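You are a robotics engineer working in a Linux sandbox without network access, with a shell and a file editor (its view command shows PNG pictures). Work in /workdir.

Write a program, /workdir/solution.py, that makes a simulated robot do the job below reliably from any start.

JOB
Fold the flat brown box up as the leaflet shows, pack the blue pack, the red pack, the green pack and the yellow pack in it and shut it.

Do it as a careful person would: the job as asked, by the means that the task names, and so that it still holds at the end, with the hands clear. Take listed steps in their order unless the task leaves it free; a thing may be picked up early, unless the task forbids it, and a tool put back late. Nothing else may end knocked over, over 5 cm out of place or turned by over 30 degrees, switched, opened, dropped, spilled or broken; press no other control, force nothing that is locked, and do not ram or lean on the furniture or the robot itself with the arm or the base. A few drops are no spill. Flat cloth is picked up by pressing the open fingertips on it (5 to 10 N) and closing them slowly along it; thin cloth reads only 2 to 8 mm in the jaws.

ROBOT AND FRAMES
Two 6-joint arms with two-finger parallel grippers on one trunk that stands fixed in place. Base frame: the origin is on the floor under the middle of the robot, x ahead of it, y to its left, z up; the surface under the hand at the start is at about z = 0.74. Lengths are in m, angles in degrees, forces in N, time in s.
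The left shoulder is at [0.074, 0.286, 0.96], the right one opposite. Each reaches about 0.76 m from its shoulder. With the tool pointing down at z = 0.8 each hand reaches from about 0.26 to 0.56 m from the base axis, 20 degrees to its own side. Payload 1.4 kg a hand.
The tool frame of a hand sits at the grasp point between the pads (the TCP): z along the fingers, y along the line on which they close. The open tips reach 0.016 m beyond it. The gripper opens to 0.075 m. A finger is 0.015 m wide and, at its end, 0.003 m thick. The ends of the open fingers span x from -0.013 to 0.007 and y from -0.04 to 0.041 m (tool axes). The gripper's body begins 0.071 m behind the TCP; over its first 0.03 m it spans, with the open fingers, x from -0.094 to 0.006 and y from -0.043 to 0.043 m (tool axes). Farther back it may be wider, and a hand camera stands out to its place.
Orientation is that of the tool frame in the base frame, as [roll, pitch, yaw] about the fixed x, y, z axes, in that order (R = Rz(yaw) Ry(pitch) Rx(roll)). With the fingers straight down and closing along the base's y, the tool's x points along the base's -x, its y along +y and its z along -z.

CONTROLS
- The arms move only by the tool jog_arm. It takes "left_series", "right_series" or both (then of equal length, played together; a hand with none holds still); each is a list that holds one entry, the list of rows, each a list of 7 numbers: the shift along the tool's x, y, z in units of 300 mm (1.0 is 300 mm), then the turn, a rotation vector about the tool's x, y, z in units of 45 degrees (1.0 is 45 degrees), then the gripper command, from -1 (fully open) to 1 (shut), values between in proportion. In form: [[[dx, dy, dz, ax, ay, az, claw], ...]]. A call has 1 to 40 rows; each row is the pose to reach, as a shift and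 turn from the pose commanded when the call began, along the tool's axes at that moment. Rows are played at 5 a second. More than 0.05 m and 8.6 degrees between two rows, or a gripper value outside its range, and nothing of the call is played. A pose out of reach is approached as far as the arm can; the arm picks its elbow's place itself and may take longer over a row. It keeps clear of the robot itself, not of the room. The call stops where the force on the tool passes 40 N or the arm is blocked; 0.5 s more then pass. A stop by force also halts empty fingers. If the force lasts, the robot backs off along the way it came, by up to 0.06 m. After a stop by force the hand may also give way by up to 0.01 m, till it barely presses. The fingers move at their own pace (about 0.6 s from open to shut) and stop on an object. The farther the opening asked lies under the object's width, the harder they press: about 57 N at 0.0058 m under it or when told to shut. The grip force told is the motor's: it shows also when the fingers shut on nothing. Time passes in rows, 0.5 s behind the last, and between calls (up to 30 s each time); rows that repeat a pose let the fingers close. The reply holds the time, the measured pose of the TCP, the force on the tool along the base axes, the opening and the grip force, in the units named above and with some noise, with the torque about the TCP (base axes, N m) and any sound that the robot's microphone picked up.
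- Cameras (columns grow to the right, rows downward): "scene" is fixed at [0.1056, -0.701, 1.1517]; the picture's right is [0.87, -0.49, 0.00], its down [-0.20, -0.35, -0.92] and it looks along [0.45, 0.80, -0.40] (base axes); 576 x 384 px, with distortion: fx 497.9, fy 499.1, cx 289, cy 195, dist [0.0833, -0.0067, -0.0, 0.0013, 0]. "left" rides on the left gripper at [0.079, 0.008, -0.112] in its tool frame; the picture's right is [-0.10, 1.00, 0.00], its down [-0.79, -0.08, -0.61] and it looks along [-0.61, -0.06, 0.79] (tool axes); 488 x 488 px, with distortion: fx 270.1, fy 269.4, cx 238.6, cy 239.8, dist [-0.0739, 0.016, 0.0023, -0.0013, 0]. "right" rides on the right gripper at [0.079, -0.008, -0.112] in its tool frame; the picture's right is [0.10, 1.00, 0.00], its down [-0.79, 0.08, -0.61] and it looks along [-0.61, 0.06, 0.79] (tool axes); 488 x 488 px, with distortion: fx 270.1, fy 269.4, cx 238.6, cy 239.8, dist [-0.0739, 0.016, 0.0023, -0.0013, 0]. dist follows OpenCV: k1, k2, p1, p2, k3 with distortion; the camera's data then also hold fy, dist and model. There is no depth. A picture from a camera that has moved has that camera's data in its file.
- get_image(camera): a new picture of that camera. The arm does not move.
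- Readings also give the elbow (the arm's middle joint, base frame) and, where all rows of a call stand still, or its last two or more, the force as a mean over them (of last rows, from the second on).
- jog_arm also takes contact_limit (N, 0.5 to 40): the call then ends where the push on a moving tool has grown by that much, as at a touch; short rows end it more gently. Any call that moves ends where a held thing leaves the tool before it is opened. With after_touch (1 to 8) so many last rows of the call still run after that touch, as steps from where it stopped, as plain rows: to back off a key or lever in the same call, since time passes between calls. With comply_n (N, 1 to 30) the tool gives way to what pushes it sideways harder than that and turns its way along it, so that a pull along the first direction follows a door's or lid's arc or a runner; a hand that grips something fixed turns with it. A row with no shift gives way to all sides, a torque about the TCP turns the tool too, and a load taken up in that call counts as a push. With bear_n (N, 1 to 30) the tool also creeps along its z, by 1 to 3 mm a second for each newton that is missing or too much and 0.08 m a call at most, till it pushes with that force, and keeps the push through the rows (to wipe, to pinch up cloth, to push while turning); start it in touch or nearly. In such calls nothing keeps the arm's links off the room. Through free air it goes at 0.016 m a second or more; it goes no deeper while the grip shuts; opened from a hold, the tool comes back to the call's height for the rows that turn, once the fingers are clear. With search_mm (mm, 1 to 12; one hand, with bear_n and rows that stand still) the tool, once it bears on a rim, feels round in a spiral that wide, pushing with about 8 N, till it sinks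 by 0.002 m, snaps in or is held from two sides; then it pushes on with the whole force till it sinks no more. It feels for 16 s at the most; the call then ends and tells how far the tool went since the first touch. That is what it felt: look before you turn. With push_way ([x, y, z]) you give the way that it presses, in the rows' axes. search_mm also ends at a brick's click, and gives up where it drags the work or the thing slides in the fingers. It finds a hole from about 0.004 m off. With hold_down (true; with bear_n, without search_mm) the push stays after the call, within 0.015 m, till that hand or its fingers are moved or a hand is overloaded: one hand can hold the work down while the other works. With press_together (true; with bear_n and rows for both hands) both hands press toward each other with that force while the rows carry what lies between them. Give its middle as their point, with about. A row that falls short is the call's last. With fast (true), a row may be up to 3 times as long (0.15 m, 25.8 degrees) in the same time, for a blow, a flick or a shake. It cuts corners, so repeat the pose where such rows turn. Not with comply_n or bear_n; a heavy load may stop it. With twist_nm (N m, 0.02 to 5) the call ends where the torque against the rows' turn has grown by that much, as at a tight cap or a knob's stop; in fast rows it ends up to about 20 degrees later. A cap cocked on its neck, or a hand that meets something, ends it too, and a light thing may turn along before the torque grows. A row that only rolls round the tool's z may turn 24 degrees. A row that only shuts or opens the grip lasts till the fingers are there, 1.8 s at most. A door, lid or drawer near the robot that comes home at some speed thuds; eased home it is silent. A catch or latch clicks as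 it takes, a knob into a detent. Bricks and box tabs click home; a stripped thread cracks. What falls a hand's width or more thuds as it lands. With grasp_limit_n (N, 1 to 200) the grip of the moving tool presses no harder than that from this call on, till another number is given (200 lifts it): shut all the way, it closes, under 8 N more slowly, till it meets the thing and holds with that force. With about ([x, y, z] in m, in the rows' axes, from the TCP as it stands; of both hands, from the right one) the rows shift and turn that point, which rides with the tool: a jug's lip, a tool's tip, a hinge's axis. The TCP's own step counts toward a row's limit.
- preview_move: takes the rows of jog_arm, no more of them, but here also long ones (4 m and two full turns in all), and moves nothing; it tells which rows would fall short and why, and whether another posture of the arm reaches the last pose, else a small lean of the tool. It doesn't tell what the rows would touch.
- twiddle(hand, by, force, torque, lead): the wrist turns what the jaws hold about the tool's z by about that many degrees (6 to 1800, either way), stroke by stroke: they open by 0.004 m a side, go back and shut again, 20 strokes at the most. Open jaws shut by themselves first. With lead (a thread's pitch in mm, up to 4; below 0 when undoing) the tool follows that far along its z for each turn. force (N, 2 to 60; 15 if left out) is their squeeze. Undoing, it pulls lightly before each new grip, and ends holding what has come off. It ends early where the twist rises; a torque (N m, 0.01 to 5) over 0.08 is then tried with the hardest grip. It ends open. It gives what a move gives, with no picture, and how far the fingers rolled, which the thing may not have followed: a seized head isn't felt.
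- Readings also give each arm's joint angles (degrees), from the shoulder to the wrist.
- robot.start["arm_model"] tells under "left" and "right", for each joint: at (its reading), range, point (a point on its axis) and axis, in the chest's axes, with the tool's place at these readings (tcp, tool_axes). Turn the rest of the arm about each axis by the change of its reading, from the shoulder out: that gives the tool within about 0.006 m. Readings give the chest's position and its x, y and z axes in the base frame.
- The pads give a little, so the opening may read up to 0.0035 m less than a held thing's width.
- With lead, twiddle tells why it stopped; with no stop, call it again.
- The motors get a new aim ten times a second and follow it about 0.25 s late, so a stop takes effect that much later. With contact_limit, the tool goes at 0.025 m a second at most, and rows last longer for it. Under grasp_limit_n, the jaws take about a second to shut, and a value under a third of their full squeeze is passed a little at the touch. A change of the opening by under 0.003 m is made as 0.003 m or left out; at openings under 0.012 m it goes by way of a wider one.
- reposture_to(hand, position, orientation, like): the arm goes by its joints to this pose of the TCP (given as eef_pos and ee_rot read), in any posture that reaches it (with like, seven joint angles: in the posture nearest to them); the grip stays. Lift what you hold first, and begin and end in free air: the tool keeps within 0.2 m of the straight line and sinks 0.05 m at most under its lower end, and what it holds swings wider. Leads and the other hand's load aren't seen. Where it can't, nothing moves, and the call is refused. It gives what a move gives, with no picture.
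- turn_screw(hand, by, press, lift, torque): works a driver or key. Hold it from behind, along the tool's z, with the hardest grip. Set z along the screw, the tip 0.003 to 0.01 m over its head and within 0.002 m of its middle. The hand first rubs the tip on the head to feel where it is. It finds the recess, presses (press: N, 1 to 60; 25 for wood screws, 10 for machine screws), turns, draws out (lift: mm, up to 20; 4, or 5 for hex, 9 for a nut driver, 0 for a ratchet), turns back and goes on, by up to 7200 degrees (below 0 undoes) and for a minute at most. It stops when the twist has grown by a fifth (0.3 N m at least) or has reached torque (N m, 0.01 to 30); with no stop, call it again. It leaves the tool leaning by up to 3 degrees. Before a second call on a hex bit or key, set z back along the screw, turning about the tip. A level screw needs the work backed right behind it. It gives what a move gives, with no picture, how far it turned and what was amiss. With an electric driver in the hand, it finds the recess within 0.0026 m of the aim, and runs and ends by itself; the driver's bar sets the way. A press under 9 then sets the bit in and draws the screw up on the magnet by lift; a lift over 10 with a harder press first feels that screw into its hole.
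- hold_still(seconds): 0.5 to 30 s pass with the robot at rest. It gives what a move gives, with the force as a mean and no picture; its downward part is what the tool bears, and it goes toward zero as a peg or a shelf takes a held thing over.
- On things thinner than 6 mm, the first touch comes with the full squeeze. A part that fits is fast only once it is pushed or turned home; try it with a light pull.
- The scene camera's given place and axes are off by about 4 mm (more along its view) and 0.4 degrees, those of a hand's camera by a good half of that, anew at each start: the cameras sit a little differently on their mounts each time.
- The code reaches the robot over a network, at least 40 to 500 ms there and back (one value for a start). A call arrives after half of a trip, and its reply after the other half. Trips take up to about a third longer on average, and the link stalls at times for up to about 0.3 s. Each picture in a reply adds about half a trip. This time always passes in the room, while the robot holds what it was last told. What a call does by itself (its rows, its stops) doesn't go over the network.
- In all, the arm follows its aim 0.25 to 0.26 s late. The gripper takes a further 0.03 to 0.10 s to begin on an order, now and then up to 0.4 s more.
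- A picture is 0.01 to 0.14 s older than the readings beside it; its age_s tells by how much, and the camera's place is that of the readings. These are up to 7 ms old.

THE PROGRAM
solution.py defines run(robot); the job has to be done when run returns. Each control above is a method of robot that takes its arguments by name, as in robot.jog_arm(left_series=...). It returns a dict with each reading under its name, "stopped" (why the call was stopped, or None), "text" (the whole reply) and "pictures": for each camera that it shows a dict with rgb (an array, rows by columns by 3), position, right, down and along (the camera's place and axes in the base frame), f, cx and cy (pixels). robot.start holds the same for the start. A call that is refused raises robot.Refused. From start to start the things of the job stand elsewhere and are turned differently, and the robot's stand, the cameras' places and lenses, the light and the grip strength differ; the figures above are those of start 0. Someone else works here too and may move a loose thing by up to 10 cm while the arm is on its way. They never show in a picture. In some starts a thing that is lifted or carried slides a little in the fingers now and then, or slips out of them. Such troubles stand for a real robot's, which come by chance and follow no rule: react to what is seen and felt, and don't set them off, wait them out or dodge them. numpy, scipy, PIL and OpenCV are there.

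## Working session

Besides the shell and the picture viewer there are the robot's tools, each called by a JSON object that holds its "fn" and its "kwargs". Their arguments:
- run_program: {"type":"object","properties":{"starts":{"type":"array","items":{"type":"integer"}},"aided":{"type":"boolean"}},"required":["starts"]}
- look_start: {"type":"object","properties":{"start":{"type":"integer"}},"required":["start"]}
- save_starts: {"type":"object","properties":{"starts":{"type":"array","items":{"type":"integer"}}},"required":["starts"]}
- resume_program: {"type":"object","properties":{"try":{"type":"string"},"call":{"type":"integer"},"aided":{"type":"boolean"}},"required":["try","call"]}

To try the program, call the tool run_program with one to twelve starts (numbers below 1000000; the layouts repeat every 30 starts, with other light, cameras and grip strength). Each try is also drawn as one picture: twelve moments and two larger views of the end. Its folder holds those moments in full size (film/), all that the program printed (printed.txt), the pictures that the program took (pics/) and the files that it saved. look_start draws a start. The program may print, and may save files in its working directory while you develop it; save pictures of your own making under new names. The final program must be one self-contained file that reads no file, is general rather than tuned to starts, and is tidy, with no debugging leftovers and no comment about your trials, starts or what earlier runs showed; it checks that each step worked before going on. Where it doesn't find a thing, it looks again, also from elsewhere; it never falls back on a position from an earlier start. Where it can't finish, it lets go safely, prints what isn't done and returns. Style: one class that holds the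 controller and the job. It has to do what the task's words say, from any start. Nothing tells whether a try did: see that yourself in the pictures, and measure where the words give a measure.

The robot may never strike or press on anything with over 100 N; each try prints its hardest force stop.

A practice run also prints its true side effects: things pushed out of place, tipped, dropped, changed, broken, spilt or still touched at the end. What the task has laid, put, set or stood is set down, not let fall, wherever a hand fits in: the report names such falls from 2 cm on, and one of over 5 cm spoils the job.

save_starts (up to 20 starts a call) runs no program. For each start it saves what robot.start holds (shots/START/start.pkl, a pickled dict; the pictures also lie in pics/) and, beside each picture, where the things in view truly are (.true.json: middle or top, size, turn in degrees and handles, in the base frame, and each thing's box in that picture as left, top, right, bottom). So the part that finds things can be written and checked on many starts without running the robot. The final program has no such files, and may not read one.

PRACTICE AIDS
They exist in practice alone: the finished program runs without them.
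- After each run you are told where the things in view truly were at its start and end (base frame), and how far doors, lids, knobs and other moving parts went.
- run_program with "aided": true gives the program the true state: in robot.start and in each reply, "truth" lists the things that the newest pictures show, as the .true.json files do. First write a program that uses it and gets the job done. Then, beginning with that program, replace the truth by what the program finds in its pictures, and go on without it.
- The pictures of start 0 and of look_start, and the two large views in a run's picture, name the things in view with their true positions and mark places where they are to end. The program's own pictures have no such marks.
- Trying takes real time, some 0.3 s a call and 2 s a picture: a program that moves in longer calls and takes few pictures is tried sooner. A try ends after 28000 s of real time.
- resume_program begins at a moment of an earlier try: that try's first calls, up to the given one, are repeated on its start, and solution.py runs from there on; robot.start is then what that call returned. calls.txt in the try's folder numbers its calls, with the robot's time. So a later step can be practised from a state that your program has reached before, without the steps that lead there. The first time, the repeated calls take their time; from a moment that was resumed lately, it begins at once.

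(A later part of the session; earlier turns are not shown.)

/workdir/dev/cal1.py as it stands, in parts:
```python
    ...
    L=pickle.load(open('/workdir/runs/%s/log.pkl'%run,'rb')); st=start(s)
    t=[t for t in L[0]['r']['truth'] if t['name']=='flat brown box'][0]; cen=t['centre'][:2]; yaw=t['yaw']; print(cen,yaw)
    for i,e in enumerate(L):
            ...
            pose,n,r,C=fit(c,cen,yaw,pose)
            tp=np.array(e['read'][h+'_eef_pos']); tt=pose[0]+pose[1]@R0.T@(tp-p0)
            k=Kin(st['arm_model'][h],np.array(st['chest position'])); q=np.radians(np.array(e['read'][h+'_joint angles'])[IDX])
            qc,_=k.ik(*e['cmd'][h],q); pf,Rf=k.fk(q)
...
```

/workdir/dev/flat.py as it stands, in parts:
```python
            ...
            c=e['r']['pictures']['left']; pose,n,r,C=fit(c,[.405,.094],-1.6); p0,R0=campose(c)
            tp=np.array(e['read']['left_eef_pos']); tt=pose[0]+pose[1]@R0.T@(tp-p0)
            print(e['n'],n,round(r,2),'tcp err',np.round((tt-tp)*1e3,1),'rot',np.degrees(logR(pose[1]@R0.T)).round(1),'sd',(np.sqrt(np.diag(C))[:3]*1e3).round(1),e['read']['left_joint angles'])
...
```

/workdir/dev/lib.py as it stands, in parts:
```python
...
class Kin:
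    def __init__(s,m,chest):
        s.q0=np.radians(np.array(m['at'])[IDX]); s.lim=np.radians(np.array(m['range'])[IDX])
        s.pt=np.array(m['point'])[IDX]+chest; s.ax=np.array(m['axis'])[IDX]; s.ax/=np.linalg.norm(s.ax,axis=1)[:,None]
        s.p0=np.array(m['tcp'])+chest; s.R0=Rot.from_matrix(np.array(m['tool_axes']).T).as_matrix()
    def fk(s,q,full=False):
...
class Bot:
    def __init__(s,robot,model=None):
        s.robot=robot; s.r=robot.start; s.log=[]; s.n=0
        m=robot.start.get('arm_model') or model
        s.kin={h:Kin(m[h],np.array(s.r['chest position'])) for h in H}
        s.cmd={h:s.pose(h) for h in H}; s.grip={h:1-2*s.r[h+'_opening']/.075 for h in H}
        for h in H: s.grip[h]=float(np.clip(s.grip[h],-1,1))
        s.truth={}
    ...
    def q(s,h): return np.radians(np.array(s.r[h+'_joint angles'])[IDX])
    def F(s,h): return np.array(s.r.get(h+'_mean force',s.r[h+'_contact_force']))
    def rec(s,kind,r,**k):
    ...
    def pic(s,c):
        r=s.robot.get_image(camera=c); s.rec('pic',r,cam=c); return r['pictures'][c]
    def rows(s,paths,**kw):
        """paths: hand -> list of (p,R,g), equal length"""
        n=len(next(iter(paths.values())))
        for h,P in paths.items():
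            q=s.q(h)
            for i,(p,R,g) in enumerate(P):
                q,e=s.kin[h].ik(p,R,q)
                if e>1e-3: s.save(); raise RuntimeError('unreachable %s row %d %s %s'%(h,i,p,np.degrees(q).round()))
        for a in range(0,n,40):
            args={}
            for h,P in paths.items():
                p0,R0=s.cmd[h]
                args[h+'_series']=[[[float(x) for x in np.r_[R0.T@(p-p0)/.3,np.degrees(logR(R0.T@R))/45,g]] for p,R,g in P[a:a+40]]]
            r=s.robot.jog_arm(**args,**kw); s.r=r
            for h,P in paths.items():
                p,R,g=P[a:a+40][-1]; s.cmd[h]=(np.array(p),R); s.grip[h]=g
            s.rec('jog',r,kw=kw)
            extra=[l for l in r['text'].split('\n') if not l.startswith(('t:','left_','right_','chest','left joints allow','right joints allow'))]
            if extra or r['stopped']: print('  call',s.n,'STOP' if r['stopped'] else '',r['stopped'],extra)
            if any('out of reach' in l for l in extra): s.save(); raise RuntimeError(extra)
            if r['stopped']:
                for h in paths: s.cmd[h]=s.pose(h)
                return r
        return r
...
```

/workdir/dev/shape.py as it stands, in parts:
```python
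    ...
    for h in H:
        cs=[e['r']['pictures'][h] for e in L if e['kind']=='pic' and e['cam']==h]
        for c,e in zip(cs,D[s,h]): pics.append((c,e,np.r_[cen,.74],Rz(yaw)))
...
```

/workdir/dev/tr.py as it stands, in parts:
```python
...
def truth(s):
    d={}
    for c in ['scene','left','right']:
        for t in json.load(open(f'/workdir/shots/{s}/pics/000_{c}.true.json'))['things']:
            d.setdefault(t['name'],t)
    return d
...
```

```bash
cd /workdir/dev; cat > core.py <<'E'
"""Fold a flat mailer box, put four packs in it and shut its lid."""
import cv2
import numpy as np
from scipy.ndimage import map_coordinates
from scipy.spatial.transform import Rotation

HANDS = ('left', 'right')
TABLE = 0.74
CARD = 0.003
X, Y, Z = np.eye(3)

# The arm: its six moving joints, their stiffness (N m / rad), friction lag and play.
JOINTS = [0, 1, 3, 4, 5, 6]
STIFFNESS = np.array([80, 80, 80, 10, 10, 10.])
LAG = np.radians([.3, 1.1, .95, .7, .72, .65])
PLAY = np.radians([.17, .07, .07, .06, .07, .09])
TIP = 0.016
WIDE = 0.075


def mirrored(half):
    return half + [(-x, y) for x, y in reversed(half)]


# The blank, in mm: x across it, y towards the lid, the origin under the floor's middle.
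# name: (panel it hangs on, way it points from its crease, the crease's distance, outline)
PANELS = {
    'floor': (None, None, None, mirrored([(96.5, -74), (96.5, 74)])),
    'front wall': ('floor', -Y, 74, mirrored([(96.5, -119), (96.5, -74)])),
    'wall top': ('front wall', -Y, 119, mirrored([(96, -126), (96, -119)])),
    'inner wall': ('wall top', -Y, 126, mirrored([(90.6, -167.3), (93.5, -126)])),
    'back wall': ('floor', Y, 74, mirrored([(96.5, 74), (96.5, 119)])),
    'lid': ('back wall', Y, 119, mirrored([(92, 119), (92, 257)])),
    'lid flap': ('lid', Y, 257, mirrored([(87, 257), (75.7, 293.6)])),
}
for _side, _sign in (('left', -1), ('right', 1)):
    for _name, _parent, _way, _crease, _outline in (
            ('side', 'floor', _sign * X, 96.5,
             [(96.5, -70.7), (141.3, -70.7), (141.3, 70.7), (96.5, 70.7)]),
            ('front ear', _side + ' side', -Y, 70.7,
             [(99.5, -70.7), (99.5, -128), (129.5, -128), (139.3, -108.3), (139.3, -70.7)]),
            ('back ear', _side + ' side', Y, 70.7,
             [(99.5, 70.7), (139.3, 70.7), (139.3, 103.4), (129.5, 123.3), (99.5, 123.3)]),
            ('lid wing', 'lid', _sign * X, 92,
             [(92, 125), (102, 129), (111, 137), (120, 149), (128.8, 166), (128.8, 236), (92, 250.5)])):
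        PANELS[_side + ' ' + _name] = (
            _parent, _way, _crease, [(_sign * x, y) for x, y in _outline][::_sign])
TABS = [[(a, -170.3), (b, -170.3), (b, -167), (a, -167)] for a, b in ((37, 70), (-70, -37))]
FLAPS = list(PANELS)[1:]

# What is estimated from the pictures, as places in one vector.
MOUNT = {'scene': slice(0, 6), 'left': slice(6, 12), 'right': slice(12, 18)}
OFFSET = {'left': slice(18, 24), 'right': slice(24, 30)}
SHIFT = {'left': slice(30, 33), 'right': slice(33, 36)}
BOX = slice(36, 39)
FOLD = {name: 39 + i for i, name in enumerate(FLAPS)}
SIZE = 39 + len(FLAPS)


class Trouble(Exception):
    """A step can't be done as planned."""


def sin(degrees):
    return np.sin(np.radians(degrees))


def cos(degrees):
    return np.cos(np.radians(degrees))


def unit(v):
    return v / np.linalg.norm(v, axis=-1, keepdims=True)


def rotation(vector):
    return cv2.Rodrigues(np.asarray(vector, float))[0]


def turn(axis, degrees):
    return rotation(axis * np.radians(degrees))


def rotation_vector(matrix):
    return Rotation.from_matrix(matrix).as_rotvec()


def tool_axes(along, across):
    """The tool's axes for fingers that point along one way and close along another."""
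    z = unit(along)
    y = unit(across - z * (across @ z))
    return np.c_[np.cross(y, z), y, z]


def project(picture, eye, points):
    """Pixels at which a camera with the pose eye sees points."""
    seen = (points - eye[0]) @ eye[1]
    flat = np.clip(seen[..., :2] / np.maximum(seen[..., 2:], .005), -2, 2)
    x, y = flat[..., 0], flat[..., 1]
    k1, k2, p1, p2, _ = picture['dist']
    r2 = np.minimum(x * x + y * y, 3)
    gain = 1 + k1 * r2 + k2 * r2 * r2
    return np.stack([picture['f'] * (x * gain + 2 * p1 * x * y + p2 * (r2 + 2 * x * x)) + picture['cx'],
                     picture['fy'] * (y * gain + p1 * (r2 + 2 * y * y) + 2 * p2 * x * y) + picture['cy']], -1)


def sample(image, pixels, outside=0.):
    return map_coordinates(image, [pixels[..., 1], pixels[..., 0]], order=1, cval=outside)


def rim_points(outline, spacing=.005):
    """Points along an outline given in mm, with the outward normal at each."""
    corners = np.c_[np.array(outline) / 1000, np.full(len(outline), CARD / 2)]
    points, normals = [], []
    for a, b in zip(corners, np.roll(corners, -1, 0)):
        count = max(1, round(np.linalg.norm(b - a) / spacing))
        points += [a + (b - a) * (i + .5) / count for i in range(count)]
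        normals += [np.cross(unit(b - a), Z)] * count
    return np.array(points), np.array(normals)


RIMS = [(name, *rim_points(panel[3])) for name, panel in PANELS.items()]
RIMS += [('inner wall', *rim_points(tab)) for tab in TABS]


class BoxPacker:
    def __init__(self, robot):
        self.robot = robot
        self.reading = robot.start
        chest = np.array(robot.start['chest position'])
        self.arm, self.sent, self.aim, self.joints, self.lag = {}, {}, {}, {}, {}
        for hand in HANDS:
            model = robot.start['arm_model'][hand]
            axes = Rotation.from_matrix(np.array(model['tool_axes']).T).as_matrix()
            self.arm[hand] = dict(
                zero=np.radians(model['at'])[JOINTS], range=np.radians(model['range'])[JOINTS],
                points=np.array(model['point'])[JOINTS] + chest, axes=unit(np.array(model['axis'])[JOINTS]),
                tip=np.array(model['tcp']) + chest + TIP * axes[:, 2], tool=axes)
        self.state = np.zeros(SIZE)
        spread = np.zeros(SIZE)
        spread[MOUNT['scene']] = [.004, .004, .007, .008, .008, .008]
        for hand in HANDS:
            spread[MOUNT[hand]] = [.0025] * 3 + [.005] * 3
            spread[OFFSET[hand]] = [.015, .02, .02, .045, .03, .03]
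            spread[SHIFT[hand]] = [.012, .006, .006]
            self.joints[hand] = self.read_joints(hand)
            self.lag[hand] = np.zeros(6)
            self.sent[hand] = self.joints[hand]
            self.aim[hand] = (WIDE, np.zeros(6))
        self.doubt = np.diag(spread ** 2)

    def call(self, control, **arguments):
        reply = getattr(self.robot, control)(**arguments)
        if 'left_eef_pos' in reply:
            self.reading = reply
        return reply

    # ---------------------------------------------------------------- kinematics

    def chain(self, hand, joints):
        """Fingertip place, tool axes, Jacobian and joint places of the ideal arm."""
        arm = self.arm[hand]
        spin, move, points, axes = np.eye(3), np.zeros(3), [], []
        for point, axis, angle in zip(arm['points'], arm['axes'], joints - arm['zero']):
            points.append(spin @ point + move)
            axes.append(spin @ axis)
            spin = spin @ rotation(axis * angle)
            move = points[-1] - spin @ point
        tip, points, axes = spin @ arm['tip'] + move, np.array(points), np.array(axes)
        return tip, spin @ arm['tool'], np.r_[np.cross(axes, tip - points).T, axes.T], points

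    def solve(self, hand, tip, axes, joints):
        """Joint angles of the ideal arm for a pose, or None where it is out of reach."""
        weight = np.array([1, 1, 1, .2, .2, .2])
        for _ in range(25):
            place, tool, jacobian, _ = self.chain(hand, joints)
            error = np.r_[tip - place, rotation_vector(axes @ tool.T)] * weight
            if np.abs(error).max() < 2e-5:
                return joints
            jacobian = jacobian * weight[:, None]
            step = np.linalg.solve(jacobian.T @ jacobian + 1e-5 * np.eye(6), jacobian.T @ error)
            joints = joints + step * min(1, .5 / np.abs(step).max())
        return None

    def read_joints(self, hand):
        axes = Rotation.from_euler('xyz', self.reading[hand + '_ee_rot'], degrees=True).as_matrix()
        rough = np.radians(self.reading[hand + '_joint angles'])[JOINTS]
        fine = self.solve(hand, np.array(self.reading[hand + '_eef_pos']) + TIP * axes[:, 2], axes, rough)
        return rough if fine is None else fine

    def pose(self, hand, joints=None):
        """Where the fingertips truly are at these joint readings (the present ones if left out)."""
        if joints is None:
            joints = self.read_joints(hand) - PLAY * self.lag[hand] / LAG
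        tip, axes, _, _ = self.chain(hand, joints + self.state[OFFSET[hand]])
        return tip + self.state[SHIFT[hand]], axes

    def posture(self, hand, tip, axes, near=None, margin=0.):
        """Joint readings at which the fingertips truly take a pose, or None."""
        offset, limits = self.state[OFFSET[hand]], self.arm[hand]['range']
        if near is None:
            away = tip - .18 * axes[:, 2] - self.arm[hand]['points'][0]
            near = np.r_[-np.arctan2(away[1], away[0]), np.radians([40, 90, 45, 90, 0])]
            tool = self.chain(hand, near + offset)[1]
            left_over = rotation_vector(tool.T @ axes)
            near[5] = -2 * np.arctan2(*Rotation.from_rotvec(left_over).as_quat()[2:]) * (
                self.arm[hand]['axes'][5] @ -self.arm[hand]['tool'][:, 2])
        joints = self.solve(hand, tip - self.state[SHIFT[hand]], axes, near + offset)
        if joints is None:
            return None
        joints = (joints - offset + np.pi) % (2 * np.pi) - np.pi
        return joints if min(np.minimum(joints - limits[:, 0], limits[:, 1] - joints)) > margin else None

    def opening(self, hand):
        return self.reading[hand + '_opening']

    def force(self, hand):
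        return np.array(self.reading.get(hand + '_mean force', self.reading[hand + '_contact_force']))

    # ---------------------------------------------------------------- motion

    def plan(self, hand, ways, counts):
        """Joint readings, openings and loads along straight lines through waypoints.

        A waypoint is (tip, axes, opening, load); None keeps a part as it is. The load is the
        force that the hand is to exert, or that force with its torque about the fingertips.
        """
        joints, steps = self.joints[hand], []
        for (a, b), count in zip(zip(ways, ways[1:]), counts):
            swing = rotation_vector(a[1].T @ b[1])
            for part in np.arange(1, count + 1) / count:
                joints = self.posture(hand, a[0] + (b[0] - a[0]) * part, a[1] @ rotation(swing * part), joints)
                if joints is None:
                    raise Trouble('the %s hand does not reach %s' % (hand, b[0].round(3)))
                steps.append((joints, b[2], a[3] + (b[3] - a[3]) * part))
        return steps

    def move(self, left=None, right=None, step=.02, degrees=5, hold=0, **options):
        ways = {}
        for hand, given in zip(HANDS, (left, right)):
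            if given is not None:
                ways[hand] = [(*self.pose(hand, self.joints[hand]), *self.aim[hand])]
                for way in given if isinstance(given, list) else [given]:
                    way = [old if new is None else new for old, new in zip(ways[hand][-1], (*way, None, None, None))]
                    ways[hand].append((*way[:3], np.r_[way[3], 0, 0, 0][:6]))
        counts = np.ceil(np.max([[max(np.linalg.norm(b[0] - a[0]) / step, np.linalg.norm(b[3] - a[3]) / 4, .1,
                                      np.degrees(np.linalg.norm(rotation_vector(a[1].T @ b[1]))) / degrees)
                                  for a, b in zip(way, way[1:])] for way in ways.values()], 0)).astype(int)
        return self.play({hand: self.plan(hand, way, counts) for hand, way in ways.items()}, hold, **options)

    def play(self, steps, hold=0, **options):
        """Command the steps, each led by what friction and the load take away from it."""
        orders = {}
        for hand, path in steps.items():
            orders[hand] = [(self.sent[hand], None)]
            for joints, opening, load in path + path[-1:] * hold:
                self.lag[hand] = np.clip(self.lag[hand] + 6 * (joints - self.joints[hand]), -LAG, LAG)
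                self.joints[hand], self.aim[hand] = joints, (opening, load)
                bend = self.chain(hand, joints)[2].T @ load / STIFFNESS
                limits = self.arm[hand]['range']
                order = joints + self.lag[hand] * (1 + PLAY / LAG) + bend
                orders[hand].append((np.clip(order, limits[:, 0] + .01, limits[:, 1] - .01), opening))
        rows = {hand: [] for hand in orders}
        longest = 2.5 if options.get('fast') else 1
        for i in range(1, len(next(iter(orders.values())))):
            parts = 1
            for hand, order in orders.items():
                a, b = self.grasp_point(hand, order[i - 1][0]), self.grasp_point(hand, order[i][0])
                parts = max(parts, np.linalg.norm(b[0] - a[0]) / .045 / longest,
                            np.linalg.norm(rotation_vector(a[1].T @ b[1])) / .138 / longest)
            for hand, order in orders.items():
                rows[hand] += [(order[i - 1][0] + (order[i][0] - order[i - 1][0]) * part, order[i][1])
                               for part in np.arange(1, np.ceil(parts) + 1) / np.ceil(parts)]
        for first in range(0, len(next(iter(rows.values()))), 40):
            series = {}
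            for hand in rows:
                origin, axes = self.grasp_point(hand, self.sent[hand])
                series[hand + '_series'] = [[]]
                for self.sent[hand], opening in rows[hand][first:first + 40]:
                    place, tool = self.grasp_point(hand, self.sent[hand])
                    series[hand + '_series'][0].append(
                        np.r_[(place - origin) @ axes / .3, rotation_vector(axes.T @ tool) / (np.pi / 4),
                              np.clip(1 - 2 * opening / WIDE, -1, 1)].tolist())
            reply = self.call('jog_arm', **series, **options)
            if reply['stopped'] or 'out of reach' in reply['text']:
                for hand in rows:
                    self.joints[hand] = self.sent[hand] = self.read_joints(hand)
                    self.lag[hand], self.aim[hand] = np.zeros(6), (self.aim[hand][0], np.zeros(6))
                raise Trouble('a move was cut short: %s' % (reply['stopped'] or 'out of reach'))

    def grasp_point(self, hand, joints):
        tip, axes, _, _ = self.chain(hand, joints)
        return tip - TIP * axes[:, 2], axes

    def swing(self, hand, tip, axes, opening=None, hold=0):
        """Go to a pose through free air, by the joints."""
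        goal, start = self.posture(hand, tip, axes), self.joints[hand]
        if goal is None:
            raise Trouble('the %s hand does not reach %s' % (hand, tip.round(3)))
        count = int(np.abs((goal - start) * [1.5, 1.5, 1.5, 1, 1, .5]).max() / .12) + 1
        opening = self.aim[hand][0] if opening is None else opening
        parts = np.arange(1, count + 1) / count
        self.play({hand: [(start + (goal - start) * part, opening, np.zeros(6)) for part in parts]},
                  hold, fast=True)

    # ---------------------------------------------------------------- the box as a model

    def frames(self, state=None):
        """For each panel, the turn and shift that take it from the flat blank to where it is."""
        state = self.state if state is None else state
        x, y, yaw = state[BOX]
        frames = {'floor': (rotation(Z * yaw), np.array([x, y, TABLE]))}
        for name in FLAPS:
            parent, way, crease, _ = PANELS[name]
            pivot = way * crease / 1000 + Z * CARD / 2
            fold = rotation(np.cross(way, Z) * state[FOLD[name]])
            spin, move = frames[parent]
            frames[name] = (spin @ fold, spin @ (pivot - fold @ pivot) + move)
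        return frames

    def at(self, x, y, z=0., panel='floor'):
        """The place of a point given in mm on a panel of the flat blank."""
        spin, move = self.frames()[panel]
        return spin @ np.array([x, y, z]) / 1000 + move

    def way(self, direction):
        return rotation(Z * self.state[BOX][2]) @ direction

    def fold(self, name):
        return np.degrees(self.state[FOLD[name]])

    def expect(self, folds=None, shift=.003, spread=8):
        """Note that the box may have moved, and the angles that flaps are now thought to have."""
        self.doubt[BOX, BOX] += np.diag([shift, shift, shift / .15]) ** 2
        for name, angle in (folds or {}).items():
            i = FOLD[name]
            self.state[i], self.doubt[i], self.doubt[:, i] = np.radians(angle), 0, 0
            self.doubt[i, i] = np.radians(spread) ** 2

    # ---------------------------------------------------------------- seeing

    def view(self, camera, picture=None):
        """Take a picture and sort its pixels into card, dark things and the rest."""
        view = dict(picture or self.call('get_image', camera=camera)['pictures'][camera], camera=camera)
        if camera != 'scene':
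            view['joints'] = self.read_joints(camera)
            view['play'] = PLAY * self.lag[camera] / LAG
        raw = view['rgb'].astype('f4')
        smooth = cv2.GaussianBlur(raw, (0, 0), 1)
        warmth = (smooth[..., 0] - smooth[..., 2]) / (smooth[..., 0] + smooth[..., 2] + 10)
        bright = smooth.max(2)
        grey = (np.ptp(smooth, axis=2) < .2 * bright) & (bright > np.percentile(bright, 55))
        balance = np.median(smooth[grey], 0) if grey.sum() > 500 else np.ones(3)
        view['colour'] = smooth * (balance.mean() / balance).astype('f4')
        red, green, blue = view['colour'].transpose(2, 0, 1)
        warmth = (red - blue) / (red + blue + 15)
        hue = (red - green) / np.maximum(red - blue, 1)
        card = (warmth > .11) & (warmth < .55) & (hue > .25) & (hue < .75)
        level = np.percentile(red[card], 70) if card.sum() > 200 else 150
        dark = ((bright < .36 * level) & (warmth < .2)).astype('u1')
        dark = cv2.morphologyEx(dark, cv2.MORPH_OPEN, np.ones((5, 5), 'u1'))
        card &= dark == 0
        ratio = np.median(raw[card, 2] / np.maximum(raw[card, 0], 1)) if card.any() else .6
        view['card'], view['dark'] = card.astype('f4'), cv2.dilate(dark, np.ones((5, 5), 'u1')).astype('f4')
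        view['greyness'] = cv2.GaussianBlur(raw[..., 2] - ratio * raw[..., 0], (0, 0), .7) / (level * (1 - ratio))
        return view

    def eye(self, view, state=None):
        """The true place and axes of the camera that took a picture."""
        state = self.state if state is None else state
        camera, place = view['camera'], np.array(view['position'])
        axes = Rotation.from_matrix(np.c_[view['right'], view['down'], view['along']]).as_matrix()
        if camera != 'scene':
            read = self.chain(camera, view['joints'])
            true = self.chain(camera, view['joints'] - view['play'] + state[OFFSET[camera]])
            spin = true[1] @ read[1].T
            place, axes = true[0] + spin @ (place - read[0]) + state[SHIFT[camera]], spin @ axes
        mount = state[MOUNT[camera]]
        return place + axes @ mount[:3], axes @ rotation(mount[3:])

    def outline(self, view, eye, frames):
        """The box's shape in a picture, as a mask."""
        mask = np.zeros(view['card'].shape, 'u1')
        for name, points, _ in RIMS:
            spin, move = frames[name]
            for side in (-CARD / 2, CARD / 2):
                pixels = project(view, eye, (points + Z * side) @ spin.T + move)
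                cv2.fillPoly(mask, [np.round(pixels * 8).astype('i4')], 1, shift=3)
        return mask

    def edges(self, view, eye, state):
        """Points of the box's outline in a picture.

        Gives their pixels, the outward normal at each, and how far each moves along it
        for a shift and turn of the camera and for a change of the box's own state.
        """
        frames = self.frames(state)
        names = np.concatenate([[name] * len(points) for name, points, _ in RIMS])
        points = np.vstack([points @ frames[name][0].T + frames[name][1] for name, points, _ in RIMS])
        outward = np.vstack([normals @ frames[name][0].T for name, _, normals in RIMS])
        up = np.vstack([np.tile(frames[name][0][:, 2], (len(normals), 1)) for name, _, normals in RIMS])
        pixels = project(view, eye, points)
        slope = np.stack([project(view, eye, points + axis * 1e-4) - pixels for axis in (X, Y, Z)], -1) * 1e4
        along = np.einsum('nij,nj->ni', slope, np.cross(up, outward))
        normal = unit(along[:, ::-1] * [1, -1] + 1e-9)
        gradient = np.einsum('ni,nij->nj', normal, slope)
        sign = np.sign((gradient * outward).sum(1))[:, None]
        normal, gradient = normal * sign, gradient * sign
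        points = points + up * np.sign((gradient * up).sum(1))[:, None] * CARD / 2
        pixels = project(view, eye, points)
        mask = self.outline(view, eye, frames)
        keep = (points - eye[0]) @ eye[1][:, 2] > .04
        for reach in (2.5, 5):
            keep &= sample(mask, pixels + normal * reach, 1) == 0
        names, points, pixels, normal, gradient = (a[keep] for a in (names, points, pixels, normal, gradient))
        own = np.zeros((len(points), SIZE))
        own[:, BOX] = np.c_[gradient[:, :2], np.cross(points - frames['floor'][1], gradient)[:, 2]]
        for name in FLAPS:
            moved, flap = names == name, name
            while flap != 'floor':
                parent, way, crease, _ = PANELS[flap]
                spin, move = frames[flap]
                pivot = spin @ (way * crease / 1000 + Z * CARD / 2) + move
                own[moved, FOLD[flap]] = np.cross(points[moved] - pivot, gradient[moved]) @ spin @ np.cross(way, Z)
                flap = parent
        return pixels, normal, -np.c_[gradient, np.cross(points - eye[0], gradient)], own

    def fit(self, view, start=None):
        """Refine the state by the box's outline in a picture. Gives how many of its points agree.

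        The camera is allowed a small error of its own in each picture.
        """
        camera = view['camera']
        doubt = np.zeros((SIZE + 6, SIZE + 6))
        doubt[:SIZE, :SIZE], doubt[SIZE:, SIZE:] = self.doubt, np.diag([.0005] * 3 + [.002] * 3) ** 2
        prior = np.r_[self.state, np.zeros(6)]
        state = prior.copy() if start is None else np.r_[start, np.zeros(6)]
        place, axes = self.eye(view)
        twists = np.zeros((6, SIZE + 6))
        twists[:, SIZE:] = np.eye(6)
        for part in (MOUNT, OFFSET, SHIFT):
            for i in range(SIZE)[part.get(camera, slice(0))]:
                other = self.eye(view, self.state + np.eye(SIZE)[i] * 1e-5)
                twists[:, i] = np.r_[other[0] - place, rotation_vector(other[1] @ axes.T)] * 1e5
        for reach in (30, 20, 13, 8, 5, 3, 3) if camera != 'scene' else (12, 8, 5, 3, 3):
            place, axes = self.eye(view, state)
            eye = place + state[SIZE:SIZE + 3], rotation(state[SIZE + 3:]) @ axes
            pixels, normal, by_camera, own = self.edges(view, eye, state)
            if len(pixels) < 20:
                return 0.
            slopes = by_camera @ twists + np.pad(own, ((0, 0), (0, 6)))
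            offsets = np.arange(-reach - 1, reach + 1.1, .5)
            line = pixels[:, None] + offsets[:, None] * normal[:, None]
            level = sample(view['greyness'], line, np.nan)
            rise = np.nan_to_num(level[:, 2:] - level[:, :-2])
            line, offsets = line[:, 1:-1], offsets[1:-1]
            valid = sample(view['card'], line - 3 * normal[:, None]) * (1 - sample(view['dark'], line, 1))
            score = rise * valid / (1 + (offsets / reach) ** 2)
            rows, best = np.arange(len(pixels)), score[:, 1:-1].argmax(1) + 1
            a, b, c = (rise[rows, best + i] for i in (-1, 0, 1))
            miss = offsets[best] + np.clip(.25 * (a - c) / np.minimum(a - 2 * b + c, -1e-6), -.5, .5)
            found = score[rows, best] > .05
            visible = sample(view['dark'], pixels, 1) < .5
            noise = np.hypot(.7, .0007 * np.linalg.norm(by_camera[:, :3], axis=1)) * max(1, reach / 5)
            step = np.zeros(SIZE + 6)
            for _ in range(4):
                weight = found / noise ** 2 / (1 + ((miss - slopes @ step) / (.4 + reach / 5)) ** 2)
                after = np.linalg.solve(np.eye(SIZE + 6) + doubt @ (slopes.T * weight) @ slopes, doubt)
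                step = prior - state + after @ (slopes.T * weight) @ (miss + slopes @ (state - prior))
            state = state + step
        agreed = (found & (np.abs(miss - slopes @ step) < 1.3)).sum()
        share = agreed / max(visible.sum(), 40)
        if share > .55:
            self.state, self.doubt = state[:SIZE], (after + after.T)[:SIZE, :SIZE] / 2
        return share
E
cat > devkit.py <<'E'
import sys,pickle,os,time,glob,json,copy
from core import *
np.set_printoptions(precision=4,suppress=True,linewidth=200)
def deg(a): return np.degrees(a).round(1)
def mm(a): return (np.asarray(a)*1e3).round(1)
class Dev(BoxPacker):
    n=0; truth={}; keep=True
    def call(self,control,**a):
        r=super().call(control,**a)
        if control!='preview_move': self.n+=1
        if r.get('truth'): self.truth={**self.truth,**{t['name'].replace('flat brown box ',''):dict(t,n=self.n) for t in r['truth']}}
        if control not in('get_image','preview_move'):
            extra=[l for l in r['text'].split('\n') if not l.startswith(('t:','left_','right_','chest','left joints allow','right joints allow'))]
            if extra or r['stopped']: print('  call',self.n,r['stopped'],extra)
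        return r
    def view(self,camera,picture=None):
        v=super().view(camera,picture)
        if self.keep: pickle.dump(dict(view={k:x for k,x in v.items() if k not in('card','dark','greyness','colour')},state=self.state,doubt=self.doubt,truth=self.truth,n=self.n),open('view_%03d_%s.pkl'%(self.n,camera),'wb'))
        return v
    def mark(self,tag=''):
        d={k:v for k,v in self.__dict__.items() if k!='robot'}; d['reading']={k:v for k,v in self.reading.items() if k not in('pictures','truth')}
        pickle.dump(d,open('mark_%03d.pkl'%self.n,'wb')); print('MARK',self.n,tag,'t',self.reading['t'])
    @classmethod
    def resume(cls,robot,run,n):
        s=cls.__new__(cls); s.__dict__.update(pickle.load(open(glob.glob('/workdir/runs/%s*/mark_%03d.pkl'%(run,n))[0],'rb'))); s.robot=robot; return s
    def angles(self,*cams):
        n=self.n
        for c in cams: self.view(c)
        T={k:t for k,t in self.truth.items() if t['n']>n or not cams}; b=T.get('flat brown box')
        print('   ',self.n,'true',b and (b['centre'],b['yaw'],b['tilt']),{k:t['now'] for k,t in T.items() if 'now' in t and abs(t['now'])>.5})
    def take_truth(self,pose=True):
        b=self.truth['flat brown box']
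        if pose: self.state[BOX]=b['centre'][0],b['centre'][1],np.radians(b['yaw'])
        for k in FLAPS:
            if k in self.truth: self.state[FOLD[k]]=np.radians(self.truth[k]['now'])
    def est(self): print('    est',self.state[BOX][:2],deg(self.state[BOX][2]),{k:round(float(self.fold(k)),1) for k in FLAPS if abs(self.fold(k))>.5})
    def local(self,p): R,t=self.frames()['floor']; return mm((p-t)@R)
    def show(self,h,tag=''):
        p,R=self.pose(h); c,C=self.pose(h,self.joints[h])
        print(tag,self.n,h[0],'tip',self.local(p),'err',mm((p-c)@self.frames()['floor'][0]),'rot',deg(rotation_vector(R@C.T)),'F',self.force(h).round(),'w',mm(self.opening(h)),'N',self.reading[h+'_finger_force'])
    def draw(self,v,name=None):
        im=cv2.resize(v['rgb'][...,::-1],None,fx=2,fy=2,interpolation=cv2.INTER_CUBIC)
        px=self.edges(v,self.eye(v),self.state)[0]
        for p in px: cv2.circle(im,tuple(np.round((p*2+.5)*4).astype(int).tolist()),4,(0,0,255),-1,cv2.LINE_AA,2)
        if name: cv2.imwrite(name,im)
        return im
def offline(s,cls=Dev):
    from tr import start
    class R: pass
    r=R(); r.start=start(s%30); b=cls(r); b.keep=False; return b
def out(): sys.stdout=open('out.txt','w',buffering=1)
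E
cat > t1.py <<'E'
from devkit import *
for run,s,cen,yaw in (('027_start2',2,[.476,.093],-10),('027_start9',9,[.475,.093],9)):
    L=pickle.load(open('/workdir/runs/%s/log.pkl'%run,'rb')); b=offline(s); b.state[BOX]=cen[0]+.004,cen[1]-.004,np.radians(yaw+1); b.expect(shift=.01); ims=[]
    for c in ('scene','left','right'):
        v=b.view(c,b.robot.start['pictures'][c]); t=time.time(); print(c,round(b.fit(v),2),round(time.time()-t,2),end=' '); b.est(); ims.append(cv2.resize(b.draw(v),(600,600)))
    for e in L:
        if e['kind']=='pic' and e['cam']!='scene':
            h=e['cam']; b.reading=e['read']; b.lag[h]=e['state'][2][h]; v=b.view(h,e['r']['pictures'][h]); p0=b.pose(h); B0=b.at(0,0)
            sh=b.fit(v); p1=b.pose(h); print(h[0],round(sh,2),mm(p1[0]-p0[0]-b.at(0,0)+B0),end=' | ')
    print(); b.est()
    for h in HANDS: print(deg(b.state[OFFSET[h]]),mm(b.state[SHIFT[h]]),mm(b.state[MOUNT[h]][:3]),mm(np.sqrt(np.diag(b.doubt))[MOUNT[h]][:3]))
    q=b.joints['left']; print(deg(q),deg(b.posture('left',*b.pose('left',q))))
    for roll in (-150,-100,-30,0,60,100): 
        R=turn(Z,roll)@np.diag([-1.,1,-1]); q=b.posture('left',np.array([.4,.1,.8]),R); print(roll,None if q is None else deg(q),end=' ')
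E
python3 t1.py
```

```text
scene 1.0 0.04     est [0.476  0.0915] -9.6 {}
left 1.0 0.08     est [0.4771 0.0913] -9.7 {}
right 0.94 0.07     est [0.4797 0.09  ] -9.8 {}
l 0.89 [ 0.5 -7.9  1.4] | l 0.98 [-0.6 -0.   0.4] | l 0.98 [-1.5 -0.5 -0. ] | l 0.88 [ 0.2 -0.5 -1.5] | l 1.0 [ 0.   0.1 -0. ] | l 1.0 [-0.1  0.5  1.6] | l 0.94 [ 0.2 -0.2 -0.9] | l 0.93 [-0.1  0.3  0.2] | l 0.82 [ 0.1 -0.1  0.1] | l 1.0 [-0.2  0.2  0.3] | l 0.97 [-0.1 -0.1  0.1] | l 0.98 [-0.1 -0.1  0.3] | l 0.99 [-0.  0.  0.] | l 0.91 [0.1 0.  0. ] | r 0.98 [ 1.2 -3.6 -6.9] | r 0.98 [  1.4 -10.9  -5.4] | r 0.85 [-1.2 -0.   3.5] | r 0.97 [ 0.7  2.6 -2.5] | r 0.99 [-0.3  1.6  1. ] | r 0.97 [-0.   0.6 -0.7] | r 1.0 [ 1.2  1.4 -0.5] | r 0.99 [-0.5 -0.4  1.1] | r 0.96 [-0.2  0.1  1.7] | r 0.94 [0.5 1.1 0.8] | r 1.0 [-0.1 -0.2 -0.1] | r 0.99 [ 0.3  0.3 -0.2] | r 0.98 [ 0.3  0.6 -0.7] | r 0.86 [0.  0.5 0.5] | 
    est [0.4767 0.0932] -9.5 {}
[ 0.2 -0.9  1.3 -1.6  2.   1.1] [-0.9 -2.8 -3.2] [3.3 2.9 1.6] [0.6 0.4 0.6]
[-0.3  1.   0.1 -5.2 -0.3 -1.4] [-17.8   1.6   0.6] [ 3.9  0.9 -1.4] [0.6 0.5 0.7]
[44.7 17.8 90.  71.8 90.6 44.1] [44.7 17.8 90.  71.8 90.6 44.1]
-150 [  35.7   31.9  101.8   47.6   88.  -115.2] -100 [ 35.6  39.1  89.7  52.4  88.  -65.3] -30 [29.8 44.7 79.9 56.6 88.  -1. ] 0 [26.9 43.5 82.  55.7 88.  26. ] 60 [23.5 36.2 94.7 50.4 88.  82.6] 100 None scene 0.95 0.04     est [0.4792 0.0904] 8.7 {}
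left 0.96 0.08     est [0.4788 0.09  ] 8.7 {}
right 0.97 0.07     est [0.4788 0.0897] 8.7 {}
l 0.95 [-2.1 -5.   0.3] | l 1.01 [ 0.5 -0.  -1.4] | l 0.98 [0.8 0.5 0.7] | l 0.97 [ 0.2 -0.3 -1.7] | l 1.01 [0.6 0.4 1. ] | l 0.95 [-0.2 -0.   0. ] | l 0.98 [0.1 0.2 0.1] | l 0.91 [ 0.2  0.  -0.4] | l 0.94 [ 0.  -0.1  0.1] | l 0.96 [-0.  -0.1 -0.5] | l 0.97 [ 0.1 -0.   0. ] | l 0.95 [ 0.  -0.   0.1] | l 0.94 [ 0. -0. -0.] | l 0.86 [ 0.2  0.1 -0.1] | r 0.96 [-0.3  0.6 -1.8] | r 0.99 [-0.5 -2.  -0.3] | r 0.9 [-0.3 -0.4  0.4] | r 0.62 [-0.2 -0.1  0.3] | r 1.0 [ 0.7  0.1 -0.3] | r 0.97 [-0.   0.1 -0.9] | r 0.96 [-0.2 -0.3  0.3] | r 0.97 [-0.4 -0.2  0.6] | r 0.99 [ 0.   0.1 -0.3] | r 0.97 [ 0.  -0.1 -0.2] | r 0.88 [-0.1 -0.   0.2] | r 0.95 [-0.2  0.1  0.3] | r 0.96 [ 0.   0.2 -0.3] | r 0.99 [ 0.   0.2 -0.1] | 
    est [0.4769 0.0899] 8.9 {}
[ 0.1 -0.5  0.4  0.9  0.   2.2] [ 6.3 -1.4 -5.3] [ 1.1  3.  -0.9] [0.6 0.4 0.6]
[-0.5  1.2 -0.6 -1.7  1.2  0.1] [-7.5  2.1 -1. ] [-1.9  2.4  0.3] [0.6 0.5 0.8]
[36.4 24.8 80.5 74.2 90.4 35.8] [36.4 24.8 80.5 74.2 90.4 35.8]
-150 [  36.6   30.2  104.    45.    90.  -115.4] -100 [ 36.5  37.4  92.2  49.7  90.  -65.6] -30 [30.6 42.8 82.7 53.6 90.  -1.5] 0 [27.6 41.7 84.8 52.7 90.  25.6] 60 [24.2 34.3 97.3 47.6 90.  82.1] 100 None 
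```

```bash
cd /workdir/dev; python3 - <<'E'
s=open('core.py').read()
s+='''
    def look(self, hand, target, distance=.26, rolls=(0, 40, -40, 80, -80), tilts=(0, 12, 24, 36)):
        """Bring a hand's camera over a point and take a picture."""
        away = unit((target - self.arm[hand]['points'][0]) * [1, 1, 0])
        for tilt in tilts:
            for roll in rolls:
                axes = turn(np.cross(away, Z), tilt) @ turn(Z, roll) @ tool_axes(-Z, np.cross(Z, away))
                tip = target - axes @ (distance * np.array([-.36, 0, .93]) + [.079, 0, -.128])
                if tip[0] > .29 and self.posture(hand, tip, axes, margin=.06) is not None:
                    self.swing(hand, tip, axes, WIDE, hold=2)
                    return self.view(hand)
        raise Trouble('the %s hand cannot look at %s' % (hand, target.round(3)))

    def park(self, hand):
        side = 1 if hand == 'left' else -1
        self.swing(hand, np.array([.33, .4 * side, .94]), tool_axes(-Z + .2 * X, Y), WIDE)
'''
open('core.py','w').write(s)
s=open('devkit.py').read()
s+='''
def begin(b):
    b.truth={t['name'].replace('flat brown box ',''):dict(t,n=0) for t in b.robot.start['truth']}
    b.take_truth(); b.expect(shift=.004)
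    for c in ('scene','left','right'): b.fit(b.view(c,b.robot.start['pictures'][c]))
    b.park('left')
    for h,other in (('right','left'),('left','right')):
        if h=='left': b.park('right')
        for (x,y),d,roll in (((0,-60),.3,0),((40,-90),.22,-70),((-40,60),.22,70),((0,100),.26,0)):
            print(h,round(b.fit(b.look(h,b.at(x,y),d,rolls=(roll,roll*.6))),2),end=' ')
    print(); b.est(); b.angles(); b.mark('calibrated')
'''
open('devkit.py','w').write(s)
E
cat > /workdir/solution.py <<'E'
import sys; sys.path.insert(0,'/workdir/dev')
from devkit import *
def run(robot):
    out(); b=Dev(robot); begin(b)
    h='left'; name='left side'; L=.0448; O=b.at(-96.5,-10); u=b.way(-X); k=-1
    def W(a,t,w,lift,opening,press,at=1):
        c=cos(t)*u+sin(t)*Z; inner=O-a*u+Z*(CARD+lift); F=-press*Z
        return (inner+c*w/2,tool_axes(sin(t)*u-cos(t)*Z,k*c),opening,np.r_[F,np.cross(-c*w/2*at,F)])
    if b.posture(h,*W(.02,0,.07,0,0,0)[:2],margin=.2) is None: k=1
    b.swing(h,*W(.02,-3,.075,.06,0,0)[:2],WIDE)
    th=0
    for i in range(5):
        a=min(.052,WIDE-L*cos(th)-.008); s=L*sin(th); w=lambda t: a*cos(t)+np.sqrt(max(1e-6,L*L-(s+a*sin(t))**2))
        b.move(left=[W(a,-3,WIDE,.012,WIDE,0),W(a,-3,WIDE,0,WIDE,0),W(a,-3,WIDE,0,WIDE,28,.3)],step=.015); b.show(h,'down')
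        b.move(left=W(a,-3,w(0),0,0,28,.3),hold=5,grasp_limit_n=22); b.show(h,'bite %.1f'%(w(0)*1e3)); b.angles(h)
        for t in (5,10,15,20,25,30):
            b.move(left=W(a,t,min(w(t),b.opening(h)),0,0,28),degrees=3); b.view(h); print('   t',t,'w',mm(b.opening(h)),'exp',mm(w(t)),'angle',b.truth[name]['now'],'exp',round(t+np.degrees(np.arcsin(min(1,(s+a*sin(t))/L)))))
            if b.opening(h)<w(t)-.01: break
        b.show(h,'top'); top=b.truth[name]['now']
        if top>100: b.mark('through'); break
        b.move(left=[W(a,t*.5,WIDE*.9,0,WIDE,20),W(a,0,WIDE,0,WIDE,10),W(a,0,WIDE,0,WIDE,0),W(a,0,WIDE,.02,WIDE,0)],grasp_limit_n=200); b.angles(h); th=b.truth[name]['now']; b.mark('pinch %d'%i)
E
```

```text
(no output)
```

{"fn": "run_program", "kwargs": {"starts": [14], "aided": true}}

```text
start 14: the program ran to its end; ended at 92 s after 68 calls; force stops 0; side effects: none; picture: runs/028_start14/film.png
truly, at the start (base frame, m): flat brown box middle [0.405, 0.094, 0.741], turned -2.0 degrees; blue pack middle [0.277, -0.298, 0.755], turned -61.0 degrees; flat brown box inside top [0.405, 0.095, 0.743], turned -2.0 degrees; red pack middle [0.456, -0.223, 0.754], turned 81.0 degrees; green pack middle [0.317, -0.181, 0.75], turned 179.0 degrees; yellow pack middle [0.385, -0.183, 0.749], turned 22.0 degrees; flat brown box left side middle [0.285, 0.097, 0.741], turned to 0.0 degrees (shut 90.0, open 0.0); flat brown box left front ear middle [0.282, -0.002, 0.741], turned to -0.0 degrees (shut 90.0, open 0.0); flat brown box left back ear middle [0.289, 0.194, 0.741], turned to 0.0 degrees (shut 90.0, open 0.0); flat brown box front wall middle [0.402, -0.003, 0.741], turned to -0.0 degrees (shut 90.0, open 0.0); flat brown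 box wall top middle [0.401, -0.029, 0.741], turned to -0.0 degrees (shut 90.0, open 0.0); flat brown box inner wall middle [0.4, -0.054, 0.741], turned to 0.0 degrees (shut 90.0, open 0.0); flat brown box back wall middle [0.408, 0.19, 0.741], turned to -0.0 degrees (shut 90.0, open 0.0); flat brown box left lid wing middle [0.302, 0.288, 0.741], turned to 0.0 degrees (shut 90.0, open 0.0); flat brown box right side middle [0.524, 0.09, 0.741], turned to 0.0 degrees (shut 90.0, open 0.0); flat brown box right front ear middle [0.52, -0.009, 0.741], turned to -0.0 degrees (shut 90.0, open 0.0)
truly, at the end (base frame, m): flat brown box middle [0.408, 0.093, 0.742], turned 0.0 degrees; blue pack middle [0.277, -0.298, 0.755], turned -61.0 degrees; flat brown box inside top [0.408, 0.095, 0.743], turned 0.0 degrees; red pack middle [0.456, -0.223, 0.754], turned 81.0 degrees; green pack middle [0.317, -0.181, 0.75], turned 179.0 degrees; yellow pack middle [0.385, -0.183, 0.749], turned 22.0 degrees; flat brown box left side middle [0.29, 0.094, 0.747], turned to 13.0 degrees (shut 90.0, open 0.0); flat brown box left front ear middle [0.289, -0.005, 0.747], turned to 0.0 degrees (shut 90.0, open 0.0); flat brown box left back ear middle [0.291, 0.19, 0.747], turned to 0.0 degrees (shut 90.0, open 0.0); flat brown box front wall middle [0.408, -0.004, 0.742], turned to 0.1 degrees (shut 90.0, open 0.0); flat brown box wall top middle [0.408, -0.03, 0.742], turned to -0.0 degrees (shut 90.0, open 0.0); flat brown box back wall middle [0.409, 0.19, 0.741], turned to -0.0 degrees (shut 90.0, open 0.0); flat brown box inner wall middle [0.407, -0.055, 0.742], turned to -0.0 degrees (shut 90.0, open 0.0); flat brown box lid middle [0.41, 0.281, 0.742], turned to 0.0 degrees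 (shut 90.0, open 0.0); flat brown box right side middle [0.528, 0.092, 0.742], turned to 0.0 degrees (shut 90.0, open 0.0); flat brown box right front ear middle [0.527, -0.007, 0.742], turned to 0.1 degrees (shut 90.0, open 0.0)
truly, parts that move: flat brown box left side turns from 90 (shut) to 0 (open) degrees: 0 at the start, 0 to 33 on the way, 13 at the end; flat brown box left front ear turns from 90 (shut) to 0 (open) degrees: -0 at the start, -0 to -0 on the way, 0 at the end; flat brown box left back ear turns from 90 (shut) to 0 (open) degrees: 0 at the start, 0 to 0 on the way, 0 at the end; flat brown box front wall turns from 90 (shut) to 0 (open) degrees: -0 at the start, -0 to 0.2 on the way, 0.1 at the end; flat brown box wall top turns from 90 (shut) to 0 (open) degrees: -0 at the start, -0 to -0 on the way, -0 at the end; flat brown box inner wall turns from 90 (shut) to 0 (open) degrees: 0 at the start, 0 to 0 on the way, -0 at the end; flat brown box back wall turns from 90 (shut) to 0 (open) degrees: -0 at the start, -0 to -0 on the way, -0 at the end; flat brown box left lid wing turns from 90 (shut) to 0 (open) degrees: 0 at the start, 0 to 0 on the way, 0 at the end
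```

```bash
/workdir/o
```

```text
right 0.99 right 0.96 right 0.92 right 0.99 left 0.92 left 0.94 left 0.97 left 0.97 
    est [0.4033 0.0921] -1.7 {}
    18 true ([0.405, 0.094, 0.741], -2.0, 0) {}
MARK 18 calibrated t 30.8
down 20 l tip [-121.7   -2.3   -1.5] err [-10.    7.7  -2.5] rot [ 1.4  1.9 -0.2] F [-1. -1. 32.] w 74.9 N 0.0
bite 67.0 21 l tip [-115.5   -4.4    0.3] err [-7.8  5.6 -0.9] rot [ 2.   1.4 -0.2] F [-4. -0. 29.] w 64.2 N 19.8
    22 true ([0.403, 0.094, 0.741], -2.0, 0) {}
   t 5 w 63.6 exp 66.9 angle 12.2 exp 7
   t 10 w 63.1 exp 66.5 angle 19.9 exp 15
   t 15 w 50.2 exp 65.9 angle 7.8 exp 22
top 28 l tip [-115.1   -6.6   10.7] err [-10.3   3.4  -0.4] rot [ 1.1  2.8 -0.3] F [ 3.  1. 26.] w 50.2 N 0.0
    30 true ([0.406, 0.093, 0.742], -2.0, 0) {'left side': 7.8}
MARK 30 pinch 0 t 46.7
down 31 l tip [-122.3   -0.2   -1.3] err [-11.    9.8  -2.3] rot [1.6 1.9 0.2] F [ 0.  1. 32.] w 74.9 N 0.1
bite 67.0 32 l tip [-116.2   -2.8    0.7] err [-8.8  7.2 -0.5] rot [2.3 1.3 0.2] F [-3.  0. 29.] w 61.7 N 18.6
    33 true ([0.403, 0.093, 0.741], -2.0, 0) {'left side': 7.8}
   t 5 w 60.8 exp 66.6 angle 20.8 exp 15
   t 10 w 59.9 exp 65.9 angle 28.0 exp 23
   t 15 w 52.2 exp 65.0 angle 33.0 exp 30
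top 39 l tip [-114.9   -4.6   10.7] err [-12.1   5.4  -0. ] rot [ 1.7  2.7 -0.1] F [-2. -0. 27.] w 52.2 N 11.0
    41 true ([0.409, 0.093, 0.742], -1.0, 0) {'left side': 12.2}
MARK 41 pinch 1 t 59.2
down 42 l tip [-120.9   -0.2   -1.3] err [-10.2   9.8  -2.3] rot [1.7 1.9 0.3] F [ 3.  0. 30.] w 74.7 N 0.2
bite 67.0 43 l tip [-114.7   -2.2    0.5] err [-8.   7.8 -0.7] rot [2.3 1.2 0.2] F [-3. -0. 29.] w 59.7 N 20.0
    44 true ([0.405, 0.093, 0.741], -1.0, 0) {'left side': 12.2}
   t 5 w 57.2 exp 66.4 angle 25.1 exp 20
   t 10 w 50.0 exp 65.6 angle 31.6 exp 28
top 48 l tip [-115.1   -3.8    8.6] err [-13.7   6.2   0.6] rot [ 1.7  3.2 -0. ] F [-1.  0. 27.] w 50.0 N 11.8
    50 true ([0.408, 0.093, 0.742], -1.0, 0) {'left side': 12.3}
MARK 50 pinch 2 t 70.0
down 51 l tip [-122.7    0.4   -1.3] err [-11.9  10.4  -2.3] rot [1.7 1.9 0.2] F [ 1.  1. 32.] w 74.9 N 0.1
bite 67.0 52 l tip [-114.6   -2.4    1.1] err [-7.9  7.6 -0.1] rot [2.3 1.2 0.2] F [-4.  0. 29.] w 58.9 N 21.2
    53 true ([0.405, 0.093, 0.741], -1.0, 0) {'left side': 12.4}
   t 5 w 57.8 exp 66.4 angle 25.4 exp 20
   t 10 w 50.7 exp 65.6 angle 32.2 exp 28
top 57 l tip [-114.8   -3.6    8.9] err [-13.    6.4   0.8] rot [ 1.7  3.4 -0. ] F [-0. -1. 28.] w 50.7 N 12.5
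    59 true ([0.408, 0.093, 0.742], -1.0, 0) {'left side': 12.7}
MARK 59 pinch 3 t 81.0
down 60 l tip [-121.1   -2.    -1.3] err [-10.4   8.   -2.3] rot [1.6 1.9 0.3] F [ 1.  1. 31.] w 74.9 N 0.1
bite 67.0 61 l tip [-113.5   -5.4    1.6] err [-6.9  4.6  0.3] rot [1.8 1.1 0.1] F [-4. -0. 29.] w 59.7 N 20.6
    62 true ([0.406, 0.093, 0.741], -1.0, 0) {'left side': 12.8}
   t 5 w 58.3 exp 66.4 angle 26.0 exp 20
   t 10 w 50.7 exp 65.5 angle 32.2 exp 28
top 66 l tip [-114.5   -6.1    8.7] err [-12.6   3.9   0.6] rot [1.3 3.1 0.2] F [-2. -0. 28.] w 50.7 N 12.7
    68 true ([0.408, 0.093, 0.742], 0.0, 0) {'left side': 13.0}
MARK 68 pinch 4 t 91.9
```

```bash
cd /workdir; python3 - <<'E'
s=open('solution.py').read()
s=s.replace("b=Dev(robot); begin(b)","b=Dev.resume(robot,'028',18)")
s=s.replace("b.move(left=[W(a,-3,WIDE,.012,WIDE,0),W(a,-3,WIDE,0,WIDE,0),W(a,-3,WIDE,0,WIDE,28,.3)],step=.015); b.show(h,'down')",
"b.move(left=[W(a,-3,WIDE,.008,WIDE,0),W(a,-3,WIDE,.006,WIDE,0),W(a,-3,WIDE,.004,WIDE,0)]); b.show(h,'above'); b.move(left=[W(a,-3,WIDE,0,WIDE,0),W(a,-3,WIDE,0,WIDE,30,0)],step=.003); b.show(h,'down')")
s=s.replace("0,0,28,.3),hold=5,grasp_limit_n=22","0,0,30,.5),hold=5,grasp_limit_n=16").replace("0,0,28),degrees=3","0,0,30),degrees=3").replace("print('   t',t,'w'","b.show(h,'   '); print('      t',t,'w'")
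s=s.replace("range(5)","range(4)")
open('solution.py','w').write(s)
E
```

```text
(no output)
```

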